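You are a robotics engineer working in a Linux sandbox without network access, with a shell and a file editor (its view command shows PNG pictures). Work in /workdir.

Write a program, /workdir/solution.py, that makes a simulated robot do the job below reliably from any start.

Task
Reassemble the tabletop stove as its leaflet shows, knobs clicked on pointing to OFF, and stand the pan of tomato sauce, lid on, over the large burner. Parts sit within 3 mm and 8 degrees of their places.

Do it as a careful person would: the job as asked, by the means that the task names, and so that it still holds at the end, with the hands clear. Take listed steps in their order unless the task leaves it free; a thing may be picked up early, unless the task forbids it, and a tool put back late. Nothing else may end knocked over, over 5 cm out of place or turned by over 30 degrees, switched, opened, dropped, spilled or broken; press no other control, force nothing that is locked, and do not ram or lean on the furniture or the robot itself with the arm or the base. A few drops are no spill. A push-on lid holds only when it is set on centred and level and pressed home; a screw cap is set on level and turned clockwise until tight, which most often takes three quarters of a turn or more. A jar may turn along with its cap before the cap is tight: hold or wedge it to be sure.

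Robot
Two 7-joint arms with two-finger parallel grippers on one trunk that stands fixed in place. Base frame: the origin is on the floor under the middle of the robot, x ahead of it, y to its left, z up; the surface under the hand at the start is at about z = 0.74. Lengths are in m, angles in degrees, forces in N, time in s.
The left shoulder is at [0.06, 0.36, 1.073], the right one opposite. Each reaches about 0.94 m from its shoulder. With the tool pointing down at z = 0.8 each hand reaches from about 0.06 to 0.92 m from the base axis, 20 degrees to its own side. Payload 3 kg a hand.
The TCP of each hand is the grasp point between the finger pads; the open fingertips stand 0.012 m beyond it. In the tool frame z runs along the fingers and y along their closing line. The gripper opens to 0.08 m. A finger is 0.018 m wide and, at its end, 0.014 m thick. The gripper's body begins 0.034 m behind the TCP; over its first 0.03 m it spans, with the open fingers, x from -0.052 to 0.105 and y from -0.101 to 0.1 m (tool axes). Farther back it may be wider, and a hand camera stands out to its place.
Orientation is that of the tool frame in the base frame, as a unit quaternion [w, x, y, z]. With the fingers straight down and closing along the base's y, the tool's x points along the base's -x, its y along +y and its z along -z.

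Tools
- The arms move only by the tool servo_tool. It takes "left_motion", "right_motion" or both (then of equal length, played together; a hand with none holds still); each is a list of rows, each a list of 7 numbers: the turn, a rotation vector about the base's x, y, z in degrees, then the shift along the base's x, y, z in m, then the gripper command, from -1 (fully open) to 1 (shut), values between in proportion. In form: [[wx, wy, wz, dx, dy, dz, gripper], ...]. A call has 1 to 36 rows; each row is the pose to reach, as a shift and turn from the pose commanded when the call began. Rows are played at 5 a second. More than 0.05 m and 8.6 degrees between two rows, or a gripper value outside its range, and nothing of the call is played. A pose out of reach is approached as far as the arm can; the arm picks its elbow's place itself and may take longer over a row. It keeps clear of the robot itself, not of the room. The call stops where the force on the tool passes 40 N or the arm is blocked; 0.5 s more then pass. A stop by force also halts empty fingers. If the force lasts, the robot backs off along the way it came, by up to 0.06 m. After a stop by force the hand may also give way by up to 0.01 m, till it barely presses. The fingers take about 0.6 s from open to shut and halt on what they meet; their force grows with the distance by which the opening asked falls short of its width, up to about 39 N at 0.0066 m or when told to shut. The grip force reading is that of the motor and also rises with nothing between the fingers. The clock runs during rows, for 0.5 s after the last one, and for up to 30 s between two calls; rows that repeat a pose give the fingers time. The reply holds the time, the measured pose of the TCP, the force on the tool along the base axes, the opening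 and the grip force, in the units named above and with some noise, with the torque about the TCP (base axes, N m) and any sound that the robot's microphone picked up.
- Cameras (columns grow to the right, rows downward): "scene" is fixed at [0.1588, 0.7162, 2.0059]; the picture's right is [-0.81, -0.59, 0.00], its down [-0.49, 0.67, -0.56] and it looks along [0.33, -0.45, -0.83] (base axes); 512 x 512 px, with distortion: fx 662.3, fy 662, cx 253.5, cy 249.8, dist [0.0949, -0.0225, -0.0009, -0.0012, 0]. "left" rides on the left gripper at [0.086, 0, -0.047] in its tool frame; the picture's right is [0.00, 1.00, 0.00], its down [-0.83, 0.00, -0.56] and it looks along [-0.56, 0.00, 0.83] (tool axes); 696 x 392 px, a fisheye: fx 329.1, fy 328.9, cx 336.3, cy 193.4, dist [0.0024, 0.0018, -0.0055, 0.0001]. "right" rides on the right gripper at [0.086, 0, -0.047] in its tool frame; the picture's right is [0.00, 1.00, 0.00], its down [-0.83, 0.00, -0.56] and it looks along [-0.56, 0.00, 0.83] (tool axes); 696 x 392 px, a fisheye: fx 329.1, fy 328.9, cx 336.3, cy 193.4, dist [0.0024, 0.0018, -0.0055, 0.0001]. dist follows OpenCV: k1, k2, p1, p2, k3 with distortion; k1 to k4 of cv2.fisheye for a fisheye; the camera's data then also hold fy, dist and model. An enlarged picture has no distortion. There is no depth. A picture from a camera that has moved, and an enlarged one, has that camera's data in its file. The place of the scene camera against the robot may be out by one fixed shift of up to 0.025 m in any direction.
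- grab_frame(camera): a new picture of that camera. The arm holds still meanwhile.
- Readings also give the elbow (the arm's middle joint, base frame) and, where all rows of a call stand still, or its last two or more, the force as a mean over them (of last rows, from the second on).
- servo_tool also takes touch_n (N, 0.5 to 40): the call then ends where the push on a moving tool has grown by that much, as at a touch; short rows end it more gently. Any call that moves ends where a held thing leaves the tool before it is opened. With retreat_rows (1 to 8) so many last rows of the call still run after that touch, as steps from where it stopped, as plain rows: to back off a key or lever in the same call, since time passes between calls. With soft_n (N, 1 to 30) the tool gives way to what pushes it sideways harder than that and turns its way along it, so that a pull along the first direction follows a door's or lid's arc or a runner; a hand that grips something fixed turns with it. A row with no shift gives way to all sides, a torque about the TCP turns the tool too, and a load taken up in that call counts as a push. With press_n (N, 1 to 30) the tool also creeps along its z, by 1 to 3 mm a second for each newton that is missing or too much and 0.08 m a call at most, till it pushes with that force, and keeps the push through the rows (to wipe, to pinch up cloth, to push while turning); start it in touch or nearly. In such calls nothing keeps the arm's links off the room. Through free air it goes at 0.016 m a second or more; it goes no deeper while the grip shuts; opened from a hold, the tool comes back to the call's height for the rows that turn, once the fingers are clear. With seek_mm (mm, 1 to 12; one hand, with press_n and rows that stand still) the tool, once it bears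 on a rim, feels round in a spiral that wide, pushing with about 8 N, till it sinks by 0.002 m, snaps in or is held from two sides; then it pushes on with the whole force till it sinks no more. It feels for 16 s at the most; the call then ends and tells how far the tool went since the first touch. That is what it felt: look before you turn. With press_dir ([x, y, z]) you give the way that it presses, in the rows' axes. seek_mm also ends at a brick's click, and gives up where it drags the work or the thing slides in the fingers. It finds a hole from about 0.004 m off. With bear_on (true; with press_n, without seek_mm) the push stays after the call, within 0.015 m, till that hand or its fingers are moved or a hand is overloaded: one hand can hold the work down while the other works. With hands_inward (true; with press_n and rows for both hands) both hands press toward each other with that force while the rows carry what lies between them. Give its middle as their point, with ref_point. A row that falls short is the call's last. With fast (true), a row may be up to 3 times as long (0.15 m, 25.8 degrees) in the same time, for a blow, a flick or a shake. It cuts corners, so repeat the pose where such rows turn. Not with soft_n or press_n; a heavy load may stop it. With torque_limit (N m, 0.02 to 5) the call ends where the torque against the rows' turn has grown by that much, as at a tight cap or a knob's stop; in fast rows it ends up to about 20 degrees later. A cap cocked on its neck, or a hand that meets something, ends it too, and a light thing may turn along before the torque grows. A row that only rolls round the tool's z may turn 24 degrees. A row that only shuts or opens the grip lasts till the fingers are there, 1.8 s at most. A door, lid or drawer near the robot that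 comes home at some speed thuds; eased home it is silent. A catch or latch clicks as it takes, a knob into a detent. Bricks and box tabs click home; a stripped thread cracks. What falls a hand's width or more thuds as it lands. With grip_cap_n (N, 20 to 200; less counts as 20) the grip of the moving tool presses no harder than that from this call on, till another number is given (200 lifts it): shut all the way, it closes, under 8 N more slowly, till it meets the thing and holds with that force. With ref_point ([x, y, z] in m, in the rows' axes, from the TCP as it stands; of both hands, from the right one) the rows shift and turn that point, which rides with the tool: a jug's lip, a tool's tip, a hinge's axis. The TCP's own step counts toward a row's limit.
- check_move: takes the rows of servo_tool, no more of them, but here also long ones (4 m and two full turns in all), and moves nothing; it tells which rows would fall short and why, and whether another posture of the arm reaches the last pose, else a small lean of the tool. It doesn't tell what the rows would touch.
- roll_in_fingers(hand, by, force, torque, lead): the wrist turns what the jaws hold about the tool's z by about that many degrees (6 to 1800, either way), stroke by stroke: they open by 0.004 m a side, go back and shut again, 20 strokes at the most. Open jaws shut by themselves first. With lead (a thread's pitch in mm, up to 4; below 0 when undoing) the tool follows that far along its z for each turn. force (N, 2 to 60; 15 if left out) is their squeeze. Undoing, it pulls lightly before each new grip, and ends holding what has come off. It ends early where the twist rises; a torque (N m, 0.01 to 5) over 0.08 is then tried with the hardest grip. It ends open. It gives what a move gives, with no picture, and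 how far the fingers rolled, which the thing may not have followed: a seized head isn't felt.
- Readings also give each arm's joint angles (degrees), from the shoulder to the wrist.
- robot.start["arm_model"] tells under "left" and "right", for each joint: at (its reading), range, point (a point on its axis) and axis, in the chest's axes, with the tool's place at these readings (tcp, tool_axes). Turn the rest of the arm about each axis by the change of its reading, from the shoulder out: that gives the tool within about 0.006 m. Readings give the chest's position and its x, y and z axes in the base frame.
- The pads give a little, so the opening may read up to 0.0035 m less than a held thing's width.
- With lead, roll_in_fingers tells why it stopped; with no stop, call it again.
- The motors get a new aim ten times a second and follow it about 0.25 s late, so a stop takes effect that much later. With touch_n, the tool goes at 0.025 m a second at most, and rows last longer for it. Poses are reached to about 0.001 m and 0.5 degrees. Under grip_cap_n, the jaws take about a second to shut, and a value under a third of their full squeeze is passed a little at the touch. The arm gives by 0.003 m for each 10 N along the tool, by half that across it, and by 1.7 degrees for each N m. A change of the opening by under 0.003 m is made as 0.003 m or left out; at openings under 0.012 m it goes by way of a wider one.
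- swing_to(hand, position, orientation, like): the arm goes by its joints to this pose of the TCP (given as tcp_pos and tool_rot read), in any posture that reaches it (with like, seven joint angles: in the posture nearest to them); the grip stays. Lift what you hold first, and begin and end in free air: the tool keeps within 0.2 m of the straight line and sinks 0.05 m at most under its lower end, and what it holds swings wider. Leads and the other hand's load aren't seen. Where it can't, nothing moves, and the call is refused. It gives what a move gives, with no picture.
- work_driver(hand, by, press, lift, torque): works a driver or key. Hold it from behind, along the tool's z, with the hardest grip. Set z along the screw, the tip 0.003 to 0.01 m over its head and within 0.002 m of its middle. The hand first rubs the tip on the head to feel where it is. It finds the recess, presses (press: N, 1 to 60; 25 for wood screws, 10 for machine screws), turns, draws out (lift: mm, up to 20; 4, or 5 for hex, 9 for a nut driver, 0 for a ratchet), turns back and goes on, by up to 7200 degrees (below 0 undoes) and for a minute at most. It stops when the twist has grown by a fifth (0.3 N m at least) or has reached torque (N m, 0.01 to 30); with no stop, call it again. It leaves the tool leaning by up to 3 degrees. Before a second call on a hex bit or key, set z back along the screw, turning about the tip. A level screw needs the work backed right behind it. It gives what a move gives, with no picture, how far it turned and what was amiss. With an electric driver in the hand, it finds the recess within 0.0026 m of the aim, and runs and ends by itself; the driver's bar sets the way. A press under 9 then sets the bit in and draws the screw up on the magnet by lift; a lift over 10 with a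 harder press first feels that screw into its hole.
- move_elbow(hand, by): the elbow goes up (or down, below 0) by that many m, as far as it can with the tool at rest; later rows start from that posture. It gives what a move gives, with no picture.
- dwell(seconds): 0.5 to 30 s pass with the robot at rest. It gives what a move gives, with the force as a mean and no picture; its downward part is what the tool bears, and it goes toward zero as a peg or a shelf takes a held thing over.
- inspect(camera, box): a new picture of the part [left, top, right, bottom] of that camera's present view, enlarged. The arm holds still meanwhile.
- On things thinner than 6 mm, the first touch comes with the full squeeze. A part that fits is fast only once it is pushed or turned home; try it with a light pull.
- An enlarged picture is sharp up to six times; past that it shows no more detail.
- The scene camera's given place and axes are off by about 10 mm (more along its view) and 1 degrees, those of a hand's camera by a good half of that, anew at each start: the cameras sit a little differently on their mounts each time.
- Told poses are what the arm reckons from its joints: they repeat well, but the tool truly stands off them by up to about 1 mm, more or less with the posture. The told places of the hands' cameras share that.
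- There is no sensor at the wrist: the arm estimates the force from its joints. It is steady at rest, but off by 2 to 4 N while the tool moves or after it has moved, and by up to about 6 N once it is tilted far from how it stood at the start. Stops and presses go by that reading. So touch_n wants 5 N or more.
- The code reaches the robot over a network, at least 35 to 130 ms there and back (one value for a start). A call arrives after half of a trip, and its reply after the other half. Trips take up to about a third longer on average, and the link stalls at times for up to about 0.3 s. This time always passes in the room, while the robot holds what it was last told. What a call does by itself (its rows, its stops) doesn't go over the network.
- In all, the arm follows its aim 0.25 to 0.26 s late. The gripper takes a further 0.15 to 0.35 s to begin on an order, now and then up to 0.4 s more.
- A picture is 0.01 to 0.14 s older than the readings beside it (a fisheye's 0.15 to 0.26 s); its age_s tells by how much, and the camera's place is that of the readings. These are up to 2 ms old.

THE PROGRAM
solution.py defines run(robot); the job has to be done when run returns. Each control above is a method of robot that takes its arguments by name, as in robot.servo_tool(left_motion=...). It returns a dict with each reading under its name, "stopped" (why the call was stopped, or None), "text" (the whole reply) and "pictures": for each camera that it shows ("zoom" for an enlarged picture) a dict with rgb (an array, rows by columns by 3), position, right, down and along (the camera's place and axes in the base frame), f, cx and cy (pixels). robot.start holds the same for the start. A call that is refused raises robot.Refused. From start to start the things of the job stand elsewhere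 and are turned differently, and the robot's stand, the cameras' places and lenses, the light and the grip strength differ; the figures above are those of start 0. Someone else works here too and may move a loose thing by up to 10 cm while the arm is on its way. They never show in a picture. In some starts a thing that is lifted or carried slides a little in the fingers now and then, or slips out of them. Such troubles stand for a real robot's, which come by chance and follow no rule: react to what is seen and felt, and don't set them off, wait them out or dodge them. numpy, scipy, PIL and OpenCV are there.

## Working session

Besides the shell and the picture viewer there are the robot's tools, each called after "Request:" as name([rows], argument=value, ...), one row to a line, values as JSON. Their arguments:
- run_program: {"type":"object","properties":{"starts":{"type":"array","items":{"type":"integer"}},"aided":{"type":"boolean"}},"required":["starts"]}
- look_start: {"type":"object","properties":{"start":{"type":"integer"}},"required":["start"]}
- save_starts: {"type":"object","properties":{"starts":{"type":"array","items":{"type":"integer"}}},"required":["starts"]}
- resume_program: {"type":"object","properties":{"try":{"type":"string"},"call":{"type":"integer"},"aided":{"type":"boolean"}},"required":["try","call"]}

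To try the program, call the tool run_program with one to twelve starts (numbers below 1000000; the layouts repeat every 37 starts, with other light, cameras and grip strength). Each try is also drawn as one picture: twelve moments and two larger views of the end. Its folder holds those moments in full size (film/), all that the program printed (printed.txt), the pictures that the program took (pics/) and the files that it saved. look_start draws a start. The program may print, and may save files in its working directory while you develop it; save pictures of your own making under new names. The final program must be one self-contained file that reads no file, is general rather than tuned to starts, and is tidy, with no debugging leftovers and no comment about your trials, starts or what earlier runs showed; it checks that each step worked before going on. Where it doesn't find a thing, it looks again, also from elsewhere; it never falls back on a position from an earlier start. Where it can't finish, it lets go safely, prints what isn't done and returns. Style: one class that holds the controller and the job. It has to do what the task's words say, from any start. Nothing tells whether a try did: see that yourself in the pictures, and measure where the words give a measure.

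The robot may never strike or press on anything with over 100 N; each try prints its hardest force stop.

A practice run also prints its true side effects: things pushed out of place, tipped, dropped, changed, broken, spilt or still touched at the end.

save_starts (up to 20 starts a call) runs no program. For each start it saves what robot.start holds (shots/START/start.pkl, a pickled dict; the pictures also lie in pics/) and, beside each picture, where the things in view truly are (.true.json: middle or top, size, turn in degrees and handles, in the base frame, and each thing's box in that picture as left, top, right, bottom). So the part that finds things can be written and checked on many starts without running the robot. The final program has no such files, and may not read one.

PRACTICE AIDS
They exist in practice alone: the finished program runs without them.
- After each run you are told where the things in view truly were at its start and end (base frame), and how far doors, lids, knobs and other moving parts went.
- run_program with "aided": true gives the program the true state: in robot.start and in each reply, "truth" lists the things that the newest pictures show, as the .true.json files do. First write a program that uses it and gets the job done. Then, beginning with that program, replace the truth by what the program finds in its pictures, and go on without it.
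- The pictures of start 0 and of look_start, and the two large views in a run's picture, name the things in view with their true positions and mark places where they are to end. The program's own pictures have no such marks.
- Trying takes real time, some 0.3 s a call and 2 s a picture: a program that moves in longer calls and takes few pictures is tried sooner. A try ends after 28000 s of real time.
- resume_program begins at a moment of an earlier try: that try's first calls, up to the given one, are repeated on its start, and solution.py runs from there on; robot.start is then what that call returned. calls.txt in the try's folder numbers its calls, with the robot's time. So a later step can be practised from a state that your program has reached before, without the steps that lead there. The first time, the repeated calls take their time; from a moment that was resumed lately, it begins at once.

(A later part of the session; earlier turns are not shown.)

```bash
cd /workdir && cat src/a_geometry.py src/b_vision.py
```

```text
"""Reassemble the tabletop stove as its leaflet shows and stand the lidded pan over the large burner.

Every part is found and measured with the hand cameras, by fitting the outline of its shape to
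the pictures. Poses are 4 x 4 matrices in the base frame; lengths are in m, angles in degrees.
A hand's frame sits at its TCP, with z toward the wrist, y along the closing line and the camera
on its -x side. A stance is a pose as (x, y, z, yaw, pitch, roll).
"""
from contextlib import suppress
from itertools import pairwise, product
from types import SimpleNamespace as Record

import cv2
import numpy as np
from numpy.linalg import inv, norm
from scipy.optimize import least_squares, linear_sum_assignment
from scipy.spatial.distance import cdist
from scipy.spatial.transform import Rotation

MM = 0.001
TABLE = 0.74
HANDS = ("left", "right")
UP = np.array([0.0, 0.0, 1.0])


# ---------------------------------------------------------------- poses

def frame(x=0.0, y=0.0, z=0.0, yaw=0.0, pitch=0.0, roll=0.0):
    """The pose, or array of poses, turned by yaw about z, then by roll about its own x and by pitch about its own y."""
    x, y, z, *angles = np.broadcast_arrays(x, y, z, yaw, pitch, roll)
    (c, cp, cr), (s, sp, sr), zero = np.cos(np.radians(angles)), np.sin(np.radians(angles)), np.zeros(x.shape)
    rows = [c * cp - s * sr * sp, -s * cr, c * sp + s * sr * cp, x,
            s * cp + c * sr * sp, c * cr, s * sp - c * sr * cp, y,
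            -cr * sp, sr, cr * cp, z, zero, zero, zero, zero + 1]
    return np.stack(rows, -1).reshape(x.shape + (4, 4))


def stance_of(pose):
    yaw = np.arctan2(-pose[..., 0, 1], pose[..., 1, 1])
    pitch = np.arctan2(-pose[..., 2, 0], pose[..., 2, 2])
    roll = np.arcsin(np.clip(pose[..., 2, 1], -1, 1))
    return np.concatenate([pose[..., :3, 3], np.degrees(np.stack([yaw, pitch, roll], -1))], -1)


def frame_of(stance):
    return frame(*np.moveaxis(stance, -1, 0))


def raised(pose, height, up=UP):
    return frame(*height * up) @ pose


def way_out(hand_pose):
    """The steepest direction in which open fingers can leave a part."""
    closing = hand_pose[:3, 1]
    return unit(UP - closing[2] * closing)


def twisted(twist):
    """The pose given by a shift and a rotation vector (radians)."""
    pose = frame(*twist[:3])
    pose[:3, :3] = Rotation.from_rotvec(twist[3:]).as_matrix()
    return pose


def twist_of(pose):
    return np.r_[pose[:3, 3], Rotation.from_matrix(pose[:3, :3]).as_rotvec()]


def apply(pose, points):
    """The points as placed by a pose, or by each of an array of poses."""
    shift = pose[:3, 3] if pose.ndim == 2 else pose[..., None, :3, 3]
    return points @ np.swapaxes(pose[..., :3, :3], -1, -2) + shift


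def unit(vectors):
    return vectors / (norm(vectors, axis=-1, keepdims=True) + 1e-12)


def wrap(angle, period=360):
    return (angle + period / 2) % period - period / 2


def ramp(values, low, high):
    return np.clip((values - low) / (high - low), 0, 1)


def tilt_of(pose):
    return np.degrees(np.arccos(np.clip(pose[..., 2, 2], -1, 1)))


# ---------------------------------------------------------------- shapes (their measures in mm)

def ring(radius, z, bore=0.0, top=None, at=(0, 0), marked=False):
    """An upright cylinder, cone or tube. The edges of a marked solid show inside the outline too."""
    return Record(radius=radius * MM, top=(top or radius) * MM, bore=bore * MM, z=np.multiply(z, MM),
                  pose=frame(at[0] * MM, at[1] * MM), marked=marked)


def bar(x, y, z, turn=0.0, marked=False):
    return Record(radius=None, x=np.multiply(x, MM), y=np.multiply(y, MM), z=np.multiply(z, MM),
                  pose=frame(yaw=turn), marked=marked)


def both_sides(x, y, z, **options):
    return [bar(x, y, z, **options), bar(x, (-y[1], -y[0]), z, **options)]


def placed(solids, pose):
    return [Record(**{**vars(solid), "pose": pose @ solid.pose}) for solid in solids]


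def crown_shape(r):
    return [ring(r, (0, 14), bore=7.7, marked=True), ring(r - 6.9, (14, 18.6), bore=7.7, top=r - 7.8, marked=True),
            *both_sides((-r - 8.7, 1 - r), (3.3, 6.1), (0, 5.3), marked=True)]


def burner_shape(r, y):
    return [ring(52.4, (1.6, 1.6), at=(BURNER_X, y), marked=True),
            ring(r - 2.05, (4.1, 15.1), bore=7.4, at=(BURNER_X, y), marked=True),
            ring(2.25, (3.7, 27.5), at=(BURNER_X - r - 5.5, y), marked=True)]


def spindle_shape(y):
    return [ring(7, (1.6, 1.6), at=(SPINDLE_X, y), marked=True), ring(2.92, (1.6, 13), at=(SPINDLE_X, y), marked=True),
            ring(3.85, (0, 0), at=(-74.1, y + 23.9), marked=True), ring(1.7, (0, 0), at=(-95.85, y + 13.5), marked=True)]


def hand_shape(gap):
    half = gap / MM / 2
    return [*both_sides((-9, 9), (half, half + 14), (-12, 0)), *both_sides((-10, 10), (half, half + 19), (0, 14)),
            *both_sides((-11, 11), (half, half + 27), (14, 34)),
            bar((-22, 22), (-102, 102), (34, 70)), bar((-30, 30), (-102, 102), (70, 110)),
            bar((30, 53), (-20, 20), (46, 88)), ring(21, (47, 92), at=(-97, 0)), ring(48, (110, 250))]


# The stove's frame lies in the middle of its top, with x toward its rear.
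STOVE_HEIGHT = 50 * MM
BURNER_X, SPINDLE_X = 28, -74
SIZES = {"large": (30, 145), "medium": (25, 0), "small": (20, -145)}  # radius of the crown, y of the burner
BURNERS = {size: burner_shape(r, y) for size, (r, y) in SIZES.items()}
SPINDLES = {size: spindle_shape(y) for size, (r, y) in SIZES.items()}
FITTINGS = [solid for size in SIZES for solid in BURNERS[size] + SPINDLES[size]]
STOVE = [bar((-105, 105), (-220, 220), (-50, 0))] + FITTINGS

# A part's frame lies in the middle of its underside.
SHAPES = {
    "stove": STOVE,
    "tube": [ring(6.95, (0.1, 29.2), bore=4.4, marked=True)],
    **{f"{size} crown": crown_shape(r) for size, (r, _) in SIZES.items()},
    **{f"{size} cap": [ring(r - 0.17, (0, 8.5))] for size, (r, _) in SIZES.items()},
    "knob": [ring(15.9, (0, 12.15)), bar((-14.25, 14.25), (-5.5, 5.5), (12.15, 23.5)),
             bar((0, 13.1), (-1.6, 1.6), (25, 25), marked=True)],
    "stand": [ring(60.35, (0, 6.9), bore=53.7)] + [
        bar(x, (-2.8, 2.8), z, turn) for turn in (45, 135, 225, 315)
        for x, z in (((54.6, 61), (6.9, 47)), ((18.4, 57.4), (44.4, 51)))],
    "pan": [ring(70.95, (21.4, 44.5), bore=66.7, marked=True), ring(68, (0, 21.4), top=70.95),
            bar((71, 91.5), (-8, 8), (35, 36.5)), bar((91.5, 178.7), (-9, 9), (28, 41))],
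    "lid": [ring(71.55, (4.2, 8.1), bore=62.2), ring(13.75, (25.2, 36.8))],
}


def upended(solid, pose):
    """The other pose in which a plain cylinder fills the same room."""
    return pose @ frame(z=solid.z.sum(), pitch=180)


def edges(solids, eye=None, spacing=2 * MM):
    """Points along the edges of the solids, their tangents, and whether they are marked."""
    points, tangents, marked = [], [], []
    for solid in solids:
        lines, circles = [], []
        if solid.radius:
            circles = [(solid.radius, solid.z[0]), (solid.top, solid.z[1])]
            circles += [(solid.bore, z) for z in solid.z if solid.bore]
            if eye is not None:
                x, y, _ = apply(inv(solid.pose), eye)
                spread = np.arccos(min(1, solid.radius / np.hypot(x, y)))
                for angle in np.arctan2(y, x) + np.array([-spread, spread]):
                    lines.append([(r * np.cos(angle), r * np.sin(angle), z) for r, z in circles[:2]])
        else:
            lines += [[(x, y, z) for x in solid.x] for y in solid.y for z in solid.z]
            lines += [[(x, y, z) for y in solid.y] for x in solid.x for z in solid.z]
            lines += [[(x, y, z) for z in solid.z] for x in solid.x for y in solid.y]
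        own = []
        for r, z in dict.fromkeys(circles):
            angle = np.linspace(0, 2 * np.pi, int(np.clip(2 * np.pi * r / spacing, 20, 96)), endpoint=False)
            c, s = np.cos(angle), np.sin(angle)
            own.append(np.c_[r * c, r * s, z + 0 * c, -s, c, 0 * c])
        for start, end in np.array(lines):
            count = min(int(norm(end - start) / spacing + 0.5), 24)
            steps = (np.arange(count)[:, None] + 0.5) / max(count, 1)
            own.append(np.c_[start + steps * (end - start), np.tile(unit(end - start), (count, 1))])
        own = np.vstack(own)
        points.append(apply(solid.pose, own[:, :3]))
        tangents.append(own[:, 3:] @ solid.pose[:3, :3].T)
        marked.append(np.full(len(own), solid.marked))
    return np.vstack(points), np.vstack(tangents), np.concatenate(marked)


def underside(solids, pose):
    """The height of the lowest point of the solids."""
    return apply(pose, edges(solids)[0])[:, 2].min()


def first_hit(solids, eye, points):
    """How far the rays from the eye through the points run before they meet a solid."""
    def slab(start, way, limits):
        one, other = (limits[0] - start) / way, (limits[1] - start) / way
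        return np.minimum(one, other), np.maximum(one, other)

    def disc(start, way, radius):
        a, b = way[0] ** 2 + way[1] ** 2, start[:2] @ way[:2]
        square = b * b - a * (start[:2] @ start[:2] - radius ** 2)
        root = np.sqrt(np.maximum(square, 0))
        return np.where(square > 0, (-b - root) / a, np.inf), (root - b) / a

    rays, nearest = unit(points - eye).T, np.full(len(points), np.inf)
    for solid in solids:
        start, way = (eye - solid.pose[:3, 3]) @ solid.pose[:3, :3], solid.pose[:3, :3].T @ rays + 1e-12
        enter, leave = slab(start[2], way[2], solid.z)
        if solid.radius:
            spans = [disc(start, way, min(solid.radius, solid.top))]
        else:
            spans = [slab(start[0], way[0], solid.x), slab(start[1], way[1], solid.y)]
        for into, out in spans:
            enter, leave = np.maximum(enter, into), np.minimum(leave, out)
        if solid.radius and solid.bore:
            into, out = disc(start, way, solid.bore)
            enter = np.where((into < enter) & (enter < out), out, enter)
        nearest = np.minimum(nearest, np.where((0 < enter) & (enter <= leave), enter, np.inf))
    return nearest


def skin(solids, spacing):
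    """Points that cover the undersides and flanks of the solids."""
    points = []
    for solid in solids:
        limits = [(-solid.radius, solid.radius)] * 2 if solid.radius else [solid.x, solid.y]
        step = spacing * (1 + solid.z[0] / 0.04) if solid.z[0] > 0 else spacing
        axes = [np.linspace(low, high, int((high - low) / step) + 2) for low, high in [*limits, solid.z]]
        grid = np.stack(np.meshgrid(*axes, indexing="ij"), -1)
        outer = np.ones(grid.shape[:3], bool)
        outer[1:-1, 1:-1, 1:] = False
        own = grid[outer]
        if solid.radius:
            own[:, :2] = unit(own[:, :2]) * abs(own[:, :2]).max(1, keepdims=True)
        points.append(apply(solid.pose, own))
    return np.vstack(points)


# ---------------------------------------------------------------- the arms

SHOULDERS = {"left": np.array([0.06, 0.36, 1.073]), "right": np.array([0.06, -0.36, 1.073])}
WRIST_TURN = {"left": (-209, 119), "right": (-119, 209)}  # of the hand's yaw against the forearm
UPPER_ARM, FOREARM, FOREARM_BEND = 0.3266, 0.3928, np.radians(12)
LEAST_SLACK = -0.3  # beyond this an arm does not get there


def posture(hand, poses):
    """How the arm takes these poses with its elbow up.

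    Gives the hand's yaw counted the way the wrist turns, the places of wrist and elbow, and the
    slack: the least distance from a limit of the arm, in steps of 10 mm or 8 degrees.
    """
    shoulder, up, stance = SHOULDERS[hand], poses[..., :3, 2], stance_of(poses)
    flange = poses[..., :3, 3] + 0.207 * up
    offset = unit((flange - shoulder) * [1, 1, 0])
    upright = tilt_of(poses) < 3
    for _ in range(6):
        wrist = flange - 0.088 * offset - shoulder
        reach, level = norm(wrist, axis=-1), unit(wrist * [1, 1, 0])
        bend = np.arccos(np.clip((reach ** 2 + FOREARM ** 2 - UPPER_ARM ** 2) / (2 * reach * FOREARM), -1, 1))
        slope = (np.arcsin(wrist[..., 2] / reach) - bend)[..., None]
        forearm = level * np.cos(slope - FOREARM_BEND) + np.sin(slope - FOREARM_BEND) * [0, 0, 1]
        along = (forearm * up).sum(-1)
        offset = np.where(upright[..., None], level, unit(forearm - along[..., None] * up))
    elbow = shoulder + wrist - FOREARM * (level * np.cos(slope) + np.sin(slope) * [0, 0, 1])
    low, high = WRIST_TURN[hand]
    middle = (low + high) / 2
    turn = -np.degrees(np.arctan2((offset * poses[..., :3, 1]).sum(-1), (offset * poses[..., :3, 0]).sum(-1)))
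    turn = middle + wrap(turn - middle)
    heading = np.degrees(np.arctan2(level[..., 1], level[..., 0])) + turn
    kink = np.where(upright, 90, np.degrees(np.arccos(np.clip(-along, -1, 1))))
    outward = np.where((offset * level).sum(-1) > 0.2, np.inf, -1)
    slack = np.min([(0.716 - reach) / 0.01, (reach - 0.235) / 0.01, (high - 4 - turn) / 8, (turn - low - 4) / 8,
                    (kink - 22) / 8, outward], 0)
    return Record(yaw=heading + wrap(stance[..., 3] - heading), wrist=shoulder + wrist, elbow=elbow, slack=slack)


def stance_for(hand, pose):
    stance = stance_of(pose)
    stance[..., 3] = posture(hand, pose).yaw
    return stance


# ---------------------------------------------------------------- seeing

MOUNT = frame(-0.086, 0, 0.047, 0, 55.8) @ np.array([[0, 0, 1, 0], [1, 0, 0, 0], [0, 1, 0, 0], [0, 0, 0, 1.0]])
RESTING = (5 * MM, 5 * MM, 1 * MM, 0.1, 0.1, 20)  # how far a pose may be off: x, y, z and the turns about them
SEATED = (3 * MM, 3 * MM, 1 * MM, 2, 2, 5)
ANYHOW = (5 * MM, 5 * MM, 5 * MM, 10, 10, 10)
IN_HAND = (1 * MM, 0.7 * MM, 1.5 * MM, 1.5, 4, 4)


def view_of(picture, hand_pose, mount, gap):
    """A hand camera's picture, as logarithms of brightness and colour, with what it takes to measure in it."""
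    rgb = picture["rgb"].astype(np.float32)
    red, green, blue = np.moveaxis(np.log(rgb + 0.12 * rgb.mean() + 2), -1, 0)
    fisheye = picture.get("model") == "fisheye"
    return Record(image=np.dstack([(red + green + blue) / 3, 1.2 * (red - blue), 1.2 * (red - green)]), rgb=picture["rgb"],
                  focal=np.array([picture["f"], picture.get("fy", picture["f"])]),
                  centre=np.array([picture["cx"], picture["cy"]]) - ((0.55, 0.8) if fisheye else 0.5),
                  lens=np.array(picture["dist"][:4]) if fisheye else None,
                  hand=hand_pose, camera=hand_pose @ mount, fingers=hand_shape(gap)[:6], blurred={})


def project(view, points):
    local = (points - view.camera[:3, 3]) @ view.camera[:3, :3]
    if view.lens is None:
        return local[..., :2] / np.maximum(local[..., 2:], 1e-3) * view.focal + view.centre
    off_axis = norm(local[..., :2], axis=-1, keepdims=True) + 1e-9
    angle = np.minimum(np.arctan2(off_axis, local[..., 2:]), 1.5)
    angle = angle * np.polyval([*view.lens[::-1], 1], angle ** 2)
    return local[..., :2] / off_axis * angle * view.focal + view.centre


def in_picture(view, pixels):
    height, width = view.image.shape[:2]
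    inside = ((pixels > 3) & (pixels < (width - 4, height - 4))).all(-1)
    return inside if view.lens is None else inside & (norm(pixels - view.centre, axis=-1) < 0.47 * width)


def pixel_size(view, point):
    return norm(point - view.camera[:3, 3]) / view.focal[0]


def sample(view, points, blur=0.0):
    """The picture's values at a two-way array of points, blurred over that many pixels."""
    level = int(round(2 * np.log2(max(blur, 0.7))))
    if level not in view.blurred:
        view.blurred[level] = cv2.GaussianBlur(view.image, (0, 0), 2 ** (level / 2))
    pixels = project(view, points).astype(np.float32)
    return cv2.remap(view.blurred[level], pixels[..., 0], pixels[..., 1], cv2.INTER_LINEAR,
                     borderMode=cv2.BORDER_REPLICATE)


def outline(view, solids, pose, others=()):
    """The points of a shape's edges that the view should show, and the direction across the edge at each."""
    camera = view.camera[:3, 3]
    eye = apply(inv(pose), camera)
    points, tangents, marked = edges(solids, eye)
    across = unit(np.cross(tangents, points - eye))
    beside = first_hit(solids, eye, np.vstack([points, points + 0.4 * MM * across, points - 0.4 * MM * across]))
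    straight, left, right = beside.reshape(3, -1)
    keep = (straight > norm(points - eye, axis=1) - 0.4 * MM) & (marked | np.isinf(left) | np.isinf(right))
    points, across = apply(pose, points[keep]), across[keep] @ pose[:3, :3].T
    keep = in_picture(view, project(view, points))
    for other, other_pose in [(view.fingers, view.hand), *others]:
        if keep.any():
            both = np.vstack([points[keep] + 0.8 * MM * across[keep], points[keep] - 0.8 * MM * across[keep]])
            hit = first_hit(other, apply(inv(other_pose), camera), apply(inv(other_pose), both))
            keep[keep] = (hit > norm(both - camera, axis=1) - 2 * MM).reshape(2, -1).all(0)
    return points[keep], across[keep]


def contrast(view, points, across, step):
    """From 0 to 1, how clear an edge the picture has at these points."""
    step = max(step, pixel_size(view, points.reshape(-1, 3).mean(0)))
    blur = 0.5 * step / pixel_size(view, points.reshape(-1, 3).mean(0))
    change = norm(sample(view, points + step * across, blur) - sample(view, points - step * across, blur), axis=-1)
    return change ** 2 / (change ** 2 + 0.25 ** 2)


def best_shift(views, solids, pose, reach, others=(), axes=np.eye(3)[:2]):
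    """The pose, slid along two axes by up to reach to where its outline meets most edges."""
    steps = np.linspace(-reach, reach, 25)
    shifts = np.stack(np.meshgrid(steps, steps), -1).reshape(-1, 1, 2) @ axes
    score = -norm(shifts[:, 0], axis=1) / reach * 0.01
    for view in views:
        points, across = outline(view, solids, pose, others)
        every = len(points) // 200 + 1
        if len(points):
            score += contrast(view, points[::every] + shifts, across[::every], reach / 12).mean(1)
    return frame(*shifts[score.argmax(), 0]) @ pose


def best_turn(views, solids, pose, turns, others=()):
    """The pose, turned by that of the angles at which its outline meets most edges."""
    def score(turn):
        total = 0
        for view in views:
            points, across = outline(view, solids, pose @ frame(yaw=turn), others)
            if len(points):
                total += (contrast(view, points[None], across, 0.8 * MM) - 0.3).sum()
        return total
    return pose @ frame(yaw=max(turns, key=score))


def edge_offsets(view, points, across, reach):
    """How far across from each point the picture's edge lies, and from 0 to 1 how clear it is."""
    pixel = pixel_size(view, points.mean(0))
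    step = max(reach / 12, 0.7 * pixel)
    count = max(int(round(reach / step)), 4)
    offsets = np.arange(-count - 1, count + 2) * step
    profile = sample(view, points[:, None] + offsets[:, None] * across[:, None], 0.8 * step / pixel)
    slope = norm(profile[:, 2:] - profile[:, :-2], axis=-1)
    offsets, rows = offsets[1:-1], np.arange(len(points))
    peaks = np.pad((slope[:, 1:-1] >= slope[:, :-2]) & (slope[:, 1:-1] > slope[:, 2:]), ((0, 0), (1, 1)))
    best = (peaks * np.sqrt(slope) * np.exp(-0.8 * (offsets / offsets[-1]) ** 2))[:, 1:-1].argmax(1) + 1
    before, peak, after = (slope[rows, best + i] for i in (-1, 0, 1))
    fine = np.clip(0.5 * (after - before) / np.maximum(2 * peak - before - after, 1e-6), -0.5, 0.5)
    return offsets[best] + fine * step, peaks[rows, best] * peak ** 2 / (peak ** 2 + 0.06 ** 2)


def fit(views, solids, pose, spread=RESTING, others=(), reaches=(2.5, 1.5, 1.0, 0.7, 0.5), pivot=None):
    """Settle a shape's outline onto the edges in the views.

    The spread tells how far the pose may be off, along and about the axes of the pivot (level ones
    at the shape if there is none). Gives the pose, the share of the outline that was found, the number
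    of points looked for, and the information that the pictures hold about the pose.
    """
    pivot = frame(*pose[:3, 3]) if pivot is None else pivot
    prior = np.diag(np.r_[spread[:3], np.radians(spread[3:])] ** -2)
    shape_in_pivot, twist = inv(pivot) @ pose, np.zeros(6)
    for reach in np.multiply(reaches, MM):
        rows, offsets, clear, noise = [np.zeros((0, 6))], [[]], [[]], [[]]
        moved = pivot @ twisted(twist)
        for view in views:
            points, across = outline(view, solids, moved @ shape_in_pivot, others)
            if len(points):
                offset, strength = edge_offsets(view, points, across, reach)
                way = across @ moved[:3, :3]
                rows.append(np.c_[way, np.cross(apply(inv(moved), points), way)])
                offsets.append(offset)
                clear.append(strength)
                noise.append(np.full(len(points), max(0.2 * reach, 0.6 * pixel_size(view, points.mean(0)))))
        rows, offsets, clear, noise = (np.concatenate(part) for part in (rows, offsets, clear, noise))
        change = np.zeros(6)
        for scale in (3, 2, 1, 1, 1):
            miss = (offsets - rows @ change) / noise
            weighted = rows.T * clear / (1 + (miss / scale) ** 2) / noise ** 2 / 8
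            information = weighted @ rows
            change = np.linalg.solve(information + prior, weighted @ offsets - prior @ twist)
        twist += change
    found = (clear * np.exp(-(miss / 3) ** 2)).sum() / max(len(clear), 1)
    return Record(pose=pivot @ twisted(twist) @ shape_in_pivot, found=found, points=len(clear), information=information)


def recheck_turn(views, kind, found, reach, spread, others=(), pivot=None):
    """Only its fork shows how a crown is turned: fit it again at its best turn within reach, and keep the better fit."""
    if "crown" not in kind:
        return found
    turned = best_turn(views, SHAPES[kind], found.pose, range(-reach, reach + 1), others)
    again = fit(views, SHAPES[kind], turned, spread, others, pivot=pivot)
    return again if again.found > found.found + 0.025 else found


def fit_held(view, kind, hold):
    """Fit a part between the fingers, where it may have slid down, swivelled or turned since it was last seen."""
    solids = SHAPES[kind]
    best = fit([view], solids, view.hand @ hold, IN_HAND, pivot=view.hand)
    to_beat, axes = best.found + 0.08, np.array([UP, 0.25 * view.hand[:3, 0]])
    for swivel in range(-18, 19, 6):
        guess = best_shift([view], solids, raised(view.hand, -3 * MM) @ frame(pitch=swivel) @ hold, 6 * MM, axes=axes)
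        other = fit([view], solids, guess, IN_HAND, pivot=view.hand)
        if other.found > to_beat and other.points > 0.8 * best.points:
            best, to_beat = other, other.found
    return recheck_turn([view], kind, best, 15, IN_HAND, pivot=view.hand)


def fit_stove(view, guess):
    """Fit the stove in the view of a camera whose place on its mount is not known well yet."""
    guesses = [best_shift([view], FITTINGS, frame(z=height * MM) @ guess, 0.03) for height in range(-18, 19, 6)]
    fits = [fit([view], FITTINGS, pose, (0.01, 0.01, 0.01, 1, 1, 3), reaches=(5, 4, 3, 2.5, 1.5, 1, 0.7, 0.5)) for pose in guesses]
    return max(fits, key=lambda one: one.found)


def calibrate(views, fits):
    """The correction to a camera's mount that makes all views agree on where the stove is, and that pose."""
    play = np.diag(np.r_[[0.25 * MM] * 3, [np.radians(0.06)] * 3] ** 2)
    weights = [np.linalg.cholesky(inv(inv(one.information + np.eye(6)) + play)).T for one in fits]

    def misfit(x):
        correction, stove = twisted(x[:6]), fits[0].pose @ twisted(x[6:])
        seen = [view.camera @ correction @ inv(view.camera) @ one.pose for view, one in zip(views, fits)]
        errors = [weight @ twist_of(inv(stove) @ pose) for weight, pose in zip(weights, seen)]
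        level = np.r_[(stove[2, 3] - TABLE - STOVE_HEIGHT) / (0.3 * MM), stove[2, :2] / 0.002]
        return np.concatenate([*errors, level, x[:6] / 0.02])

    result = least_squares(misfit, np.zeros(12), loss="soft_l1", f_scale=2.0, x_scale=1e-3)
    return twisted(result.x[:6]), fits[0].pose @ twisted(result.x[6:]), np.sqrt(np.mean(result.fun ** 2))
```

```bash
cd /workdir && cat src/c_room.py src/d_find.py
```

```text
# ---------------------------------------------------------------- keeping clear

CELL = 2 * MM
MAP_CORNER, MAP_SHAPE = np.array([0.3, -0.72]), (395, 730)
MARGINS = np.array([2, 4, 7, 11, 18]) * MM
COUNTER_Y, COUNTER_TOP, WALL_X = -0.675, 0.92, 1.07
LEAFLET_SLOPE, LEAFLET_HEIGHT, CLUTTER_HEIGHT = 2.15, 0.29, 0.025
BOWS = (0, 0.05, 0.1, 0.17, 0.25, 0.33, -0.1)
TURN_STRETCHES = ((0, 1), (0.15, 0.85), (0.3, 0.7), (0.1, 0.6), (0.4, 0.9))
LEAN_STRETCHES = ((0, 1), (0.25, 0.75))


def footprints(shapes):
    """A map of the heights that the shapes reach."""
    heights = np.zeros(MAP_SHAPE, np.float32)
    pieces = [apply(pose, edges([solid], spacing=6 * MM)[0] if solid.radius else skin([solid], 1.0))
              for solids, pose in shapes for solid in solids]
    for piece in sorted(pieces, key=lambda points: points[:, 2].max()):
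        corners = np.round((piece[:, 1::-1] - MAP_CORNER[::-1]) / CELL * 16).astype(np.int32)
        cv2.fillConvexPoly(heights, cv2.convexHull(corners), float(piece[:, 2].max()), shift=4)
    return heights


def relief(shapes, clutter):
    """Maps of the height of all that stands on and by the table, one grown by each of the margins."""
    x, y = MAP_CORNER[:, None, None] + CELL * np.indices(MAP_SHAPE)
    heights = np.max([footprints(shapes), (TABLE + clutter) * (clutter > 0), COUNTER_TOP * (y < COUNTER_Y), 2 * (x > WALL_X)], 0)
    cells = np.arange(-9, 10) * CELL
    return [cv2.dilate(heights.astype(np.float32), np.uint8(np.hypot(cells[:, None], cells) <= margin + 1e-6)) + 0.7 * margin
            for margin in MARGINS]


def cells_under(points):
    """The indices into a flattened map of the cells that the points lie over."""
    rows, columns = (np.clip(np.rint((points[..., i] - MAP_CORNER[i]) / CELL), 0, MAP_SHAPE[i] - 1) for i in (0, 1))
    return (rows * MAP_SHAPE[1] + columns).astype(int)


def heights_under(heights, points):
    return heights.take(cells_under(points))


def clearance(maps, poses, points):
    """For each pose, the widest margin that all its points keep; 0 if they keep none."""
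    kept = np.zeros(len(poses))
    for batch in np.array_split(np.arange(len(poses)), len(poses) * len(points) // 50000 + 1):
        placed = apply(poses[batch], points)
        cells, z = cells_under(placed), placed[..., 2]
        for margin, heights in zip(MARGINS, maps):
            kept[batch[(z > heights.take(cells)).all(1)]] = margin
    return kept


def routes(hand, start, goal, maps, points):
    """Ways between two stances: up, over everything, down. Each leg is an array of stances.

    The ways bow toward the shoulder by different amounts, and turn and lean the hand over different stretches.
    """
    along = np.linspace(0, 1, 41)[:, None]
    for leaning, turning, bow in product(LEAN_STRETCHES, TURN_STRETCHES, BOWS):
        over = start + (goal - start) * np.c_[along, along, along, ramp(along, *turning), ramp(along, *leaning), along]
        over[:, :2] -= bow * np.sin(np.pi * along) * unit(over[:, :2] - SHOULDERS[hand][:2])
        placed = apply(frame_of(over), points)
        floor = np.maximum(heights_under(maps[-1], placed), TABLE + 0.015)
        needed = over[:, 2] + (floor - placed[..., 2]).max(1)
        over[:, 2] = np.linspace(max(start[2], needed.max()), max(goal[2], needed.max()), len(over))
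        legs = [np.linspace(start, over[0], 5), over, np.linspace(over[-1], goal, 5)]
        slack = posture(hand, frame_of(np.vstack(legs))).slack
        short = min(0.5, slack[0], slack[-1]) - slack.min()
        cost = 10 * max(short, 0) + abs(bow) + 2 * max(needed.max() - 0.93, 0) - 0.1 * (np.ptp(turning) + np.ptp(leaning) - 2)
        yield Record(legs=legs, cost=cost, reachable=slack.min() > min(LEAST_SLACK, slack[0] - 0.1))


def best_route(*request):
    found = []
    for route in routes(*request):
        found.append(route)
        if len(found) % len(BOWS) == 0 and min(route.cost for route in found) < 0.5:
            break
    return min(found, key=lambda route: route.cost)


# ---------------------------------------------------------------- finding things

COLOURS = ("grey", "dark", "pale", "brass", "red")

# What gives each kind away from above: a ring of a colour, with its height and radii in mm, and the least score.
LOOKS = {"tube": ("brass", 14, 0, 6, 0.25), "knob": ("dark", 11, 0, 16, 0.25), "stand": ("dark", 4, 53, 61, 0.18),
         "pan": ("red", 21, 0, 62, 0.12), "lid": ("grey", 7, 62, 72, 0.35),
         **{f"{size} crown": ("pale", 14, 8, r, 0.17) for size, (r, _) in SIZES.items()},
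         **{f"{size} cap": ("dark", 8, 0, r, 0.35) for size, (r, _) in SIZES.items()}}
SYMMETRY = {"knob": 360, "stand": 90, "pan": 360, **{f"{size} crown": 360 for size in SIZES}}  # the others are round


def least_found(kind):
    """The share of its outline that a part shows at the least, where it truly is."""
    return 0.52 if "crown" in kind else 0.67 if kind in ("tube", "knob") else 0.62


def colours(values, wood):
    """From 0 to 1, how much of each colour a picture's values have, against those of the bare table."""
    bright, warm, red = np.moveaxis(values - wood, -1, 0)
    grey, dim, red = ramp(-warm, 0.15, 0.4), ramp(-bright, 0.35, 0.65), ramp(red, 0.35, 0.6)
    return dict(zip(COLOURS, (grey, grey * dim, grey * (1 - dim), ramp(warm, 0.12, 0.4) * (1 - red), red)))


def top_view(view, height, corner, shape, cell, shapes=()):
    """The picture laid out on a level plane, x down its rows, and how well it shows each place there."""
    points = np.dstack([*(np.reshape(corner, (2, 1, 1)) + cell * np.indices(shape)), np.full(shape, height)])
    hidden = np.zeros(view.image.shape[:2], np.uint8)
    for solids, pose, rim in [*((*shape, 7) for shape in shapes), (view.fingers, view.hand, 41)]:
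        own = np.zeros_like(hidden)
        for solid in solids:
            cv2.fillConvexPoly(own, cv2.convexHull(project(view, apply(pose, edges([solid])[0])).astype(np.int32)), 1)
        hidden |= cv2.dilate(own, np.ones((rim, rim)))
    pixels = project(view, points).astype(np.float32)
    shown = in_picture(view, pixels) & (cv2.remap(hidden, pixels[..., 0], pixels[..., 1], cv2.INTER_NEAREST) == 0)
    steepness = unit(view.camera[:3, 3] - points)[..., 2]
    values = sample(view, points, 0.5 * cell / pixel_size(view, np.r_[view.camera[:2, 3], height]))
    return values, (shown * (steepness > 0.35) * steepness ** 4).astype(np.float32)


def spot_stove(view):
    """The likeliest pose of the stove in a view: a pale top with three dark burners on the wood."""
    cell, corner, height = 5 * MM, np.array([0.2, -0.65]), TABLE + STOVE_HEIGHT
    image, shown = top_view(view, height, corner, (160, 230), cell)
    image[shown == 0] = np.median(image[shown > 0], 0)
    grid = np.dstack([*(np.indices((111, 111)) - 55) * cell, np.zeros((111, 111))])
    best = Record(score=-1)
    for yaw in np.arange(-45, 46, 3):
        x, y, _ = np.moveaxis(apply(frame(yaw=-yaw), grid), -1, 0) / MM
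        beyond = np.maximum(abs(x) - 105, abs(y) - 220)
        burner = np.min([np.hypot(x - BURNER_X, y - at) for _, at in SIZES.values()], 0)
        patterns = [(1, beyond > 0, beyond < 35), (0, np.digitize(burner, (23, 52)), beyond < -5)]
        score = sum(cv2.matchTemplate(np.ascontiguousarray(image[..., channel]), pattern.astype(np.float32),
                                      cv2.TM_CCOEFF_NORMED, mask=mask.astype(np.float32)).clip(-1, 1)
                    for channel, pattern, mask in patterns)
        peak = np.unravel_index(np.nan_to_num(score, nan=-1).argmax(), score.shape)
        if score[peak] > best.score:
            best = Record(score=score[peak], pose=frame(*corner + cell * np.add(peak, 55), height, yaw))
    return best.pose


def table_colours(view, height, shapes):
    """Maps of the colours that a view shows at a height over the table, and of how well it shows them."""
    values, shown = top_view(view, TABLE + height, MAP_CORNER, MAP_SHAPE, CELL, shapes)
    seen = values[shown > 0]
    counts, bins = np.histogram(seen[:, 1], np.arange(0.5, 1.5, 0.05))
    wood = np.median(seen[abs(seen[:, 1] - bins[counts.argmax()]) < 0.15], 0)
    return colours(values, wood), shown


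def hints(views, kind, shapes, count, level=0.0):
    """The places on the table, or at a level over it, that look most like a kind of part, with their scores from 0 to 1."""
    colour, height, inner, outer, _ = LOOKS[kind]
    maps = [table_colours(view, level + height * MM, shapes) for view in views]
    shown = sum(weights for _, weights in maps)
    likeness = sum(found[colour] * weights for found, weights in maps) / (shown + 1e-6)
    around = max(outer + 10, 36)
    cells = np.arange(-around, around + 1, CELL / MM)
    radius = np.hypot(cells[:, None], cells)
    score, found = np.zeros(MAP_SHAPE, np.float32), []
    for weight, low, high in ((1, inner, outer), (-2, outer + 2, around), (-0.7, inner - 10, inner - 2)):
        kernel = ((low <= radius) & (radius <= high)).astype(np.float32)
        kernel /= max(kernel.sum(), 1)
        score += weight * cv2.filter2D(likeness, -1, kernel) / np.maximum(cv2.filter2D(np.sign(shown), -1, kernel), 0.6)
    for _ in range(count):
        peak = np.unravel_index(score.argmax(), score.shape)
        if score[peak] > 0.2:
            found.append((score[peak], MAP_CORNER + CELL * np.array(peak)))
        cv2.circle(score, peak[::-1], int((outer + 6) * MM / CELL), 0, -1)
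    return found


def clutter(views, shapes):
    """A map of the heights of whatever else is on the table.

    Small things are taken to be low; large ones, like a leaflet, to lean back from their near edge.
    """
    maps = [table_colours(view, 4 * MM, shapes) for view in views]
    foreign = np.array([np.where(shown > 0, found["grey"] + found["brass"] + found["red"], np.nan) for found, shown in maps])
    y = MAP_CORNER[1] + CELL * np.arange(MAP_SHAPE[1])
    taken = np.uint8((np.fmin.reduce(foreign) > 0.5) & (y > COUNTER_Y + 0.03))
    taken = cv2.morphologyEx(taken, cv2.MORPH_OPEN, np.ones((3, 3)))
    large = cv2.morphologyEx(cv2.morphologyEx(taken, cv2.MORPH_CLOSE, np.ones((7, 7))), cv2.MORPH_OPEN, np.ones((25, 50)))
    depth = np.cumsum(np.maximum.accumulate(large), axis=0) * CELL
    return np.maximum(taken * CLUTTER_HEIGHT, np.minimum(depth * LEAFLET_SLOPE, LEAFLET_HEIGHT))


def settle(views, kind, pose, others, reach=8 * MM):
    """Fit a part that stands within reach of a pose, however it is turned."""
    solids = SHAPES[kind]
    round_part = [solid for solid in solids if solid.radius]
    pose = best_shift(views, round_part, pose, reach, others)
    if kind in SYMMETRY:
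        pose = fit(views, round_part, pose, others=others, reaches=(2.5, 1.5)).pose
        pose = best_turn(views, solids, pose, np.arange(0, SYMMETRY[kind], 2 if kind == "pan" else 5), others)
    return fit(views, solids, pose, others=others)


def best_views(views, point, shapes, count=3):
    """The nearest of the views that show a point."""
    def shows(view):
        eye = view.camera[:3, 3]
        return in_picture(view, project(view, point)) and all(
            first_hit(solids, apply(inv(pose), eye), apply(inv(pose), point[None]))[0] > norm(point - eye)
            for solids, pose in [(view.fingers, view.hand), *shapes])
    return sorted(filter(shows, views), key=lambda view: norm(point - view.camera[:3, 3]))[:count]


def strange_edges(view, point, shapes):
    """A map of the edges in a view that the known shapes do not explain, each as a vector of twice its angle."""
    scale = MM / pixel_size(view, point)
    down, right = np.gradient(2 * scale * cv2.GaussianBlur(view.image, (0, 0), 0.6 * scale), axis=(0, 1))
    field = np.dstack([(right ** 2 - down ** 2).sum(-1), (2 * right * down).sum(-1)])
    field = (field / (norm(field, axis=-1, keepdims=True) + 0.2 ** 2)).astype(np.float32)
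    for solids, pose in shapes:
        for pixel in project(view, outline(view, solids, pose)[0]).astype(int):
            cv2.circle(field, pixel.tolist(), int(1.8 * scale + 1), 0, -1)
    return field


def edge_match(views, fields, solids, poses):
    """For each pose, how well the edges of a shape line up with those in the fields, all of them alike."""
    points, tangents, _ = edges(solids)
    body, chosen = solids[0], np.linspace(0, len(points) - 1, 64).astype(int)
    points, tangents = apply(poses, points[chosen]), tangents[chosen] @ np.swapaxes(poses[:, :3, :3], 1, 2)
    levels = np.linspace(*body.z, int(8 * np.ptp(body.z) / body.radius))
    axis, middles = poses[:, None, :3, 2], apply(poses, np.outer(levels, UP))
    tangents = np.hstack([tangents, axis.repeat(len(levels), 1)])
    score = np.zeros(len(poses))
    for view, field in zip(views, fields):
        flanks = middles + body.radius * (-1) ** np.arange(len(levels))[:, None] * unit(np.cross(axis, middles - view.camera[:3, 3]))
        starts = np.hstack([points, flanks]).astype(np.float32)
        pixels = project(view, starts).astype(np.float32)
        x, y = np.moveaxis(unit(project(view, starts + MM * tangents) - pixels), -1, 0)
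        seen = cv2.remap(field, pixels[..., 0], pixels[..., 1], cv2.INTER_NEAREST)
        score += np.sqrt((seen[..., 0] * (y * y - x * x) - seen[..., 1] * 2 * x * y).mean(1).clip(0))
    return score


def fit_anyhow(views, kind, poses, shapes):
    """Fit a part that lies near one of these poses; it counts as found as far as the worst view of it agrees."""
    solids = SHAPES[kind]
    body = [solid for solid in solids if solid.radius or kind == "knob"]

    def others(pose):
        return [shape for shape in shapes if shape[0] is STOVE or norm((shape[1] - pose)[:3, 3]) < 0.15]

    def agreement(solids, pose):
        singles = [fit([view], solids, pose, IN_HAND, others(pose), reaches=(0.7,)) for view in views]
        shares = [single.found for single in singles if single.points > 30]
        return (np.mean(shares) + min(shares)) / 2 if len(shares) > 1 else 0

    poses = [fit(views, body, pose, ANYHOW, others(pose)).pose for pose in poses]
    pose = max(poses, key=lambda pose: agreement(body, pose))
    if len(solids) == 1 and tilt_of(pose) > 90:
        pose = upended(*solids, pose)
    pose = best_turn(views, solids, pose, np.arange(0, SYMMETRY.get(kind, 1), 5), others(pose))
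    pose = fit(views, solids, pose, ANYHOW, others(pose)).pose
    if kind not in SYMMETRY:
        pose = frame(*pose[:3, 3], np.degrees(np.arctan2(pose[1, 2], pose[0, 2])), tilt_of(pose))
    return Record(pose=pose, found=agreement(solids, pose))


def locate(views, kind, point, shapes, seats, reach=0.13):
    """Fit a part that has come to rest, however it lies: round a point, on one of its seats, or where its colour shows."""
    solids, random = SHAPES[kind], np.random.default_rng(0)
    heights, points = np.maximum(footprints(shapes), TABLE), skin(solids, 0.015)
    steps, size = np.array([4, 3, 2.5, 2, 1.5, 1.2, 1, 0.8]) * MM, np.ptp(points, axis=0).max() / 2
    sharp = [strange_edges(view, point, shapes) for view in views]
    fields = [[cv2.GaussianBlur(field, (0, 0), 0.6 * step / pixel_size(view, point)) for view, field in zip(views, sharp)]
              for step in steps]

    def dropped(middle, reach, count, tilts):
        x, y = middle[:2, None] + random.uniform(-reach, reach, (2, count))
        bearing, turn = random.uniform(0, 360, (2, count))
        poses = frame(x, y, 0, bearing, random.uniform(*tilts, count)) @ frame(yaw=turn)
        placed = apply(poses, points)
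        poses[:, 2, 3] = (heights_under(heights, placed) - placed[..., 2]).max(1)
        return poses[np.argsort(-edge_match(views, fields[0], solids, poses))[:40]]

    def shaken(poses):
        for step, blurred in zip(steps, fields):
            shakes = random.normal(0, step, (6, len(poses), 30)) * np.r_[0, np.ones(29)]
            tries = poses[:, None] @ frame(*shakes[:3], *np.degrees(shakes[3:] / size))
            score = edge_match(views, blurred, solids, tries.reshape(-1, 4, 4)).reshape(-1, 30)
            poses = tries[np.arange(len(poses)), score.argmax(1)][np.argsort(-score.max(1))[:int(0.72 * len(poses)) + 1]]
        return poses[:8]

    ranges = ((0, 0), (0, 10), (5, 20), (15, 30), (25, 50), (40, 90), (90, 90), (90, 180))
    groups = [shaken(np.vstack([dropped(point, reach, 10000, tilts) for tilts in ranges]))]
    groups += [[seat, *shaken(dropped(seat[:3, 3], 0.02, 2000, (0, 25)))] for seat in seats]
    if size < 0.02:
        spots = [spot for level in (0, STOVE_HEIGHT) for _, spot in hints(views, kind, shapes, 3, level)
                 if norm(spot - point[:2]) < 0.22]
        groups += [shaken(dropped(spot, 0.025, 4000, tilts)) for spot in spots for tilts in ((0, 0), (90, 90))]
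    return max((fit_anyhow(views, kind, poses, shapes) for poses in groups), key=lambda found: found.found)
```

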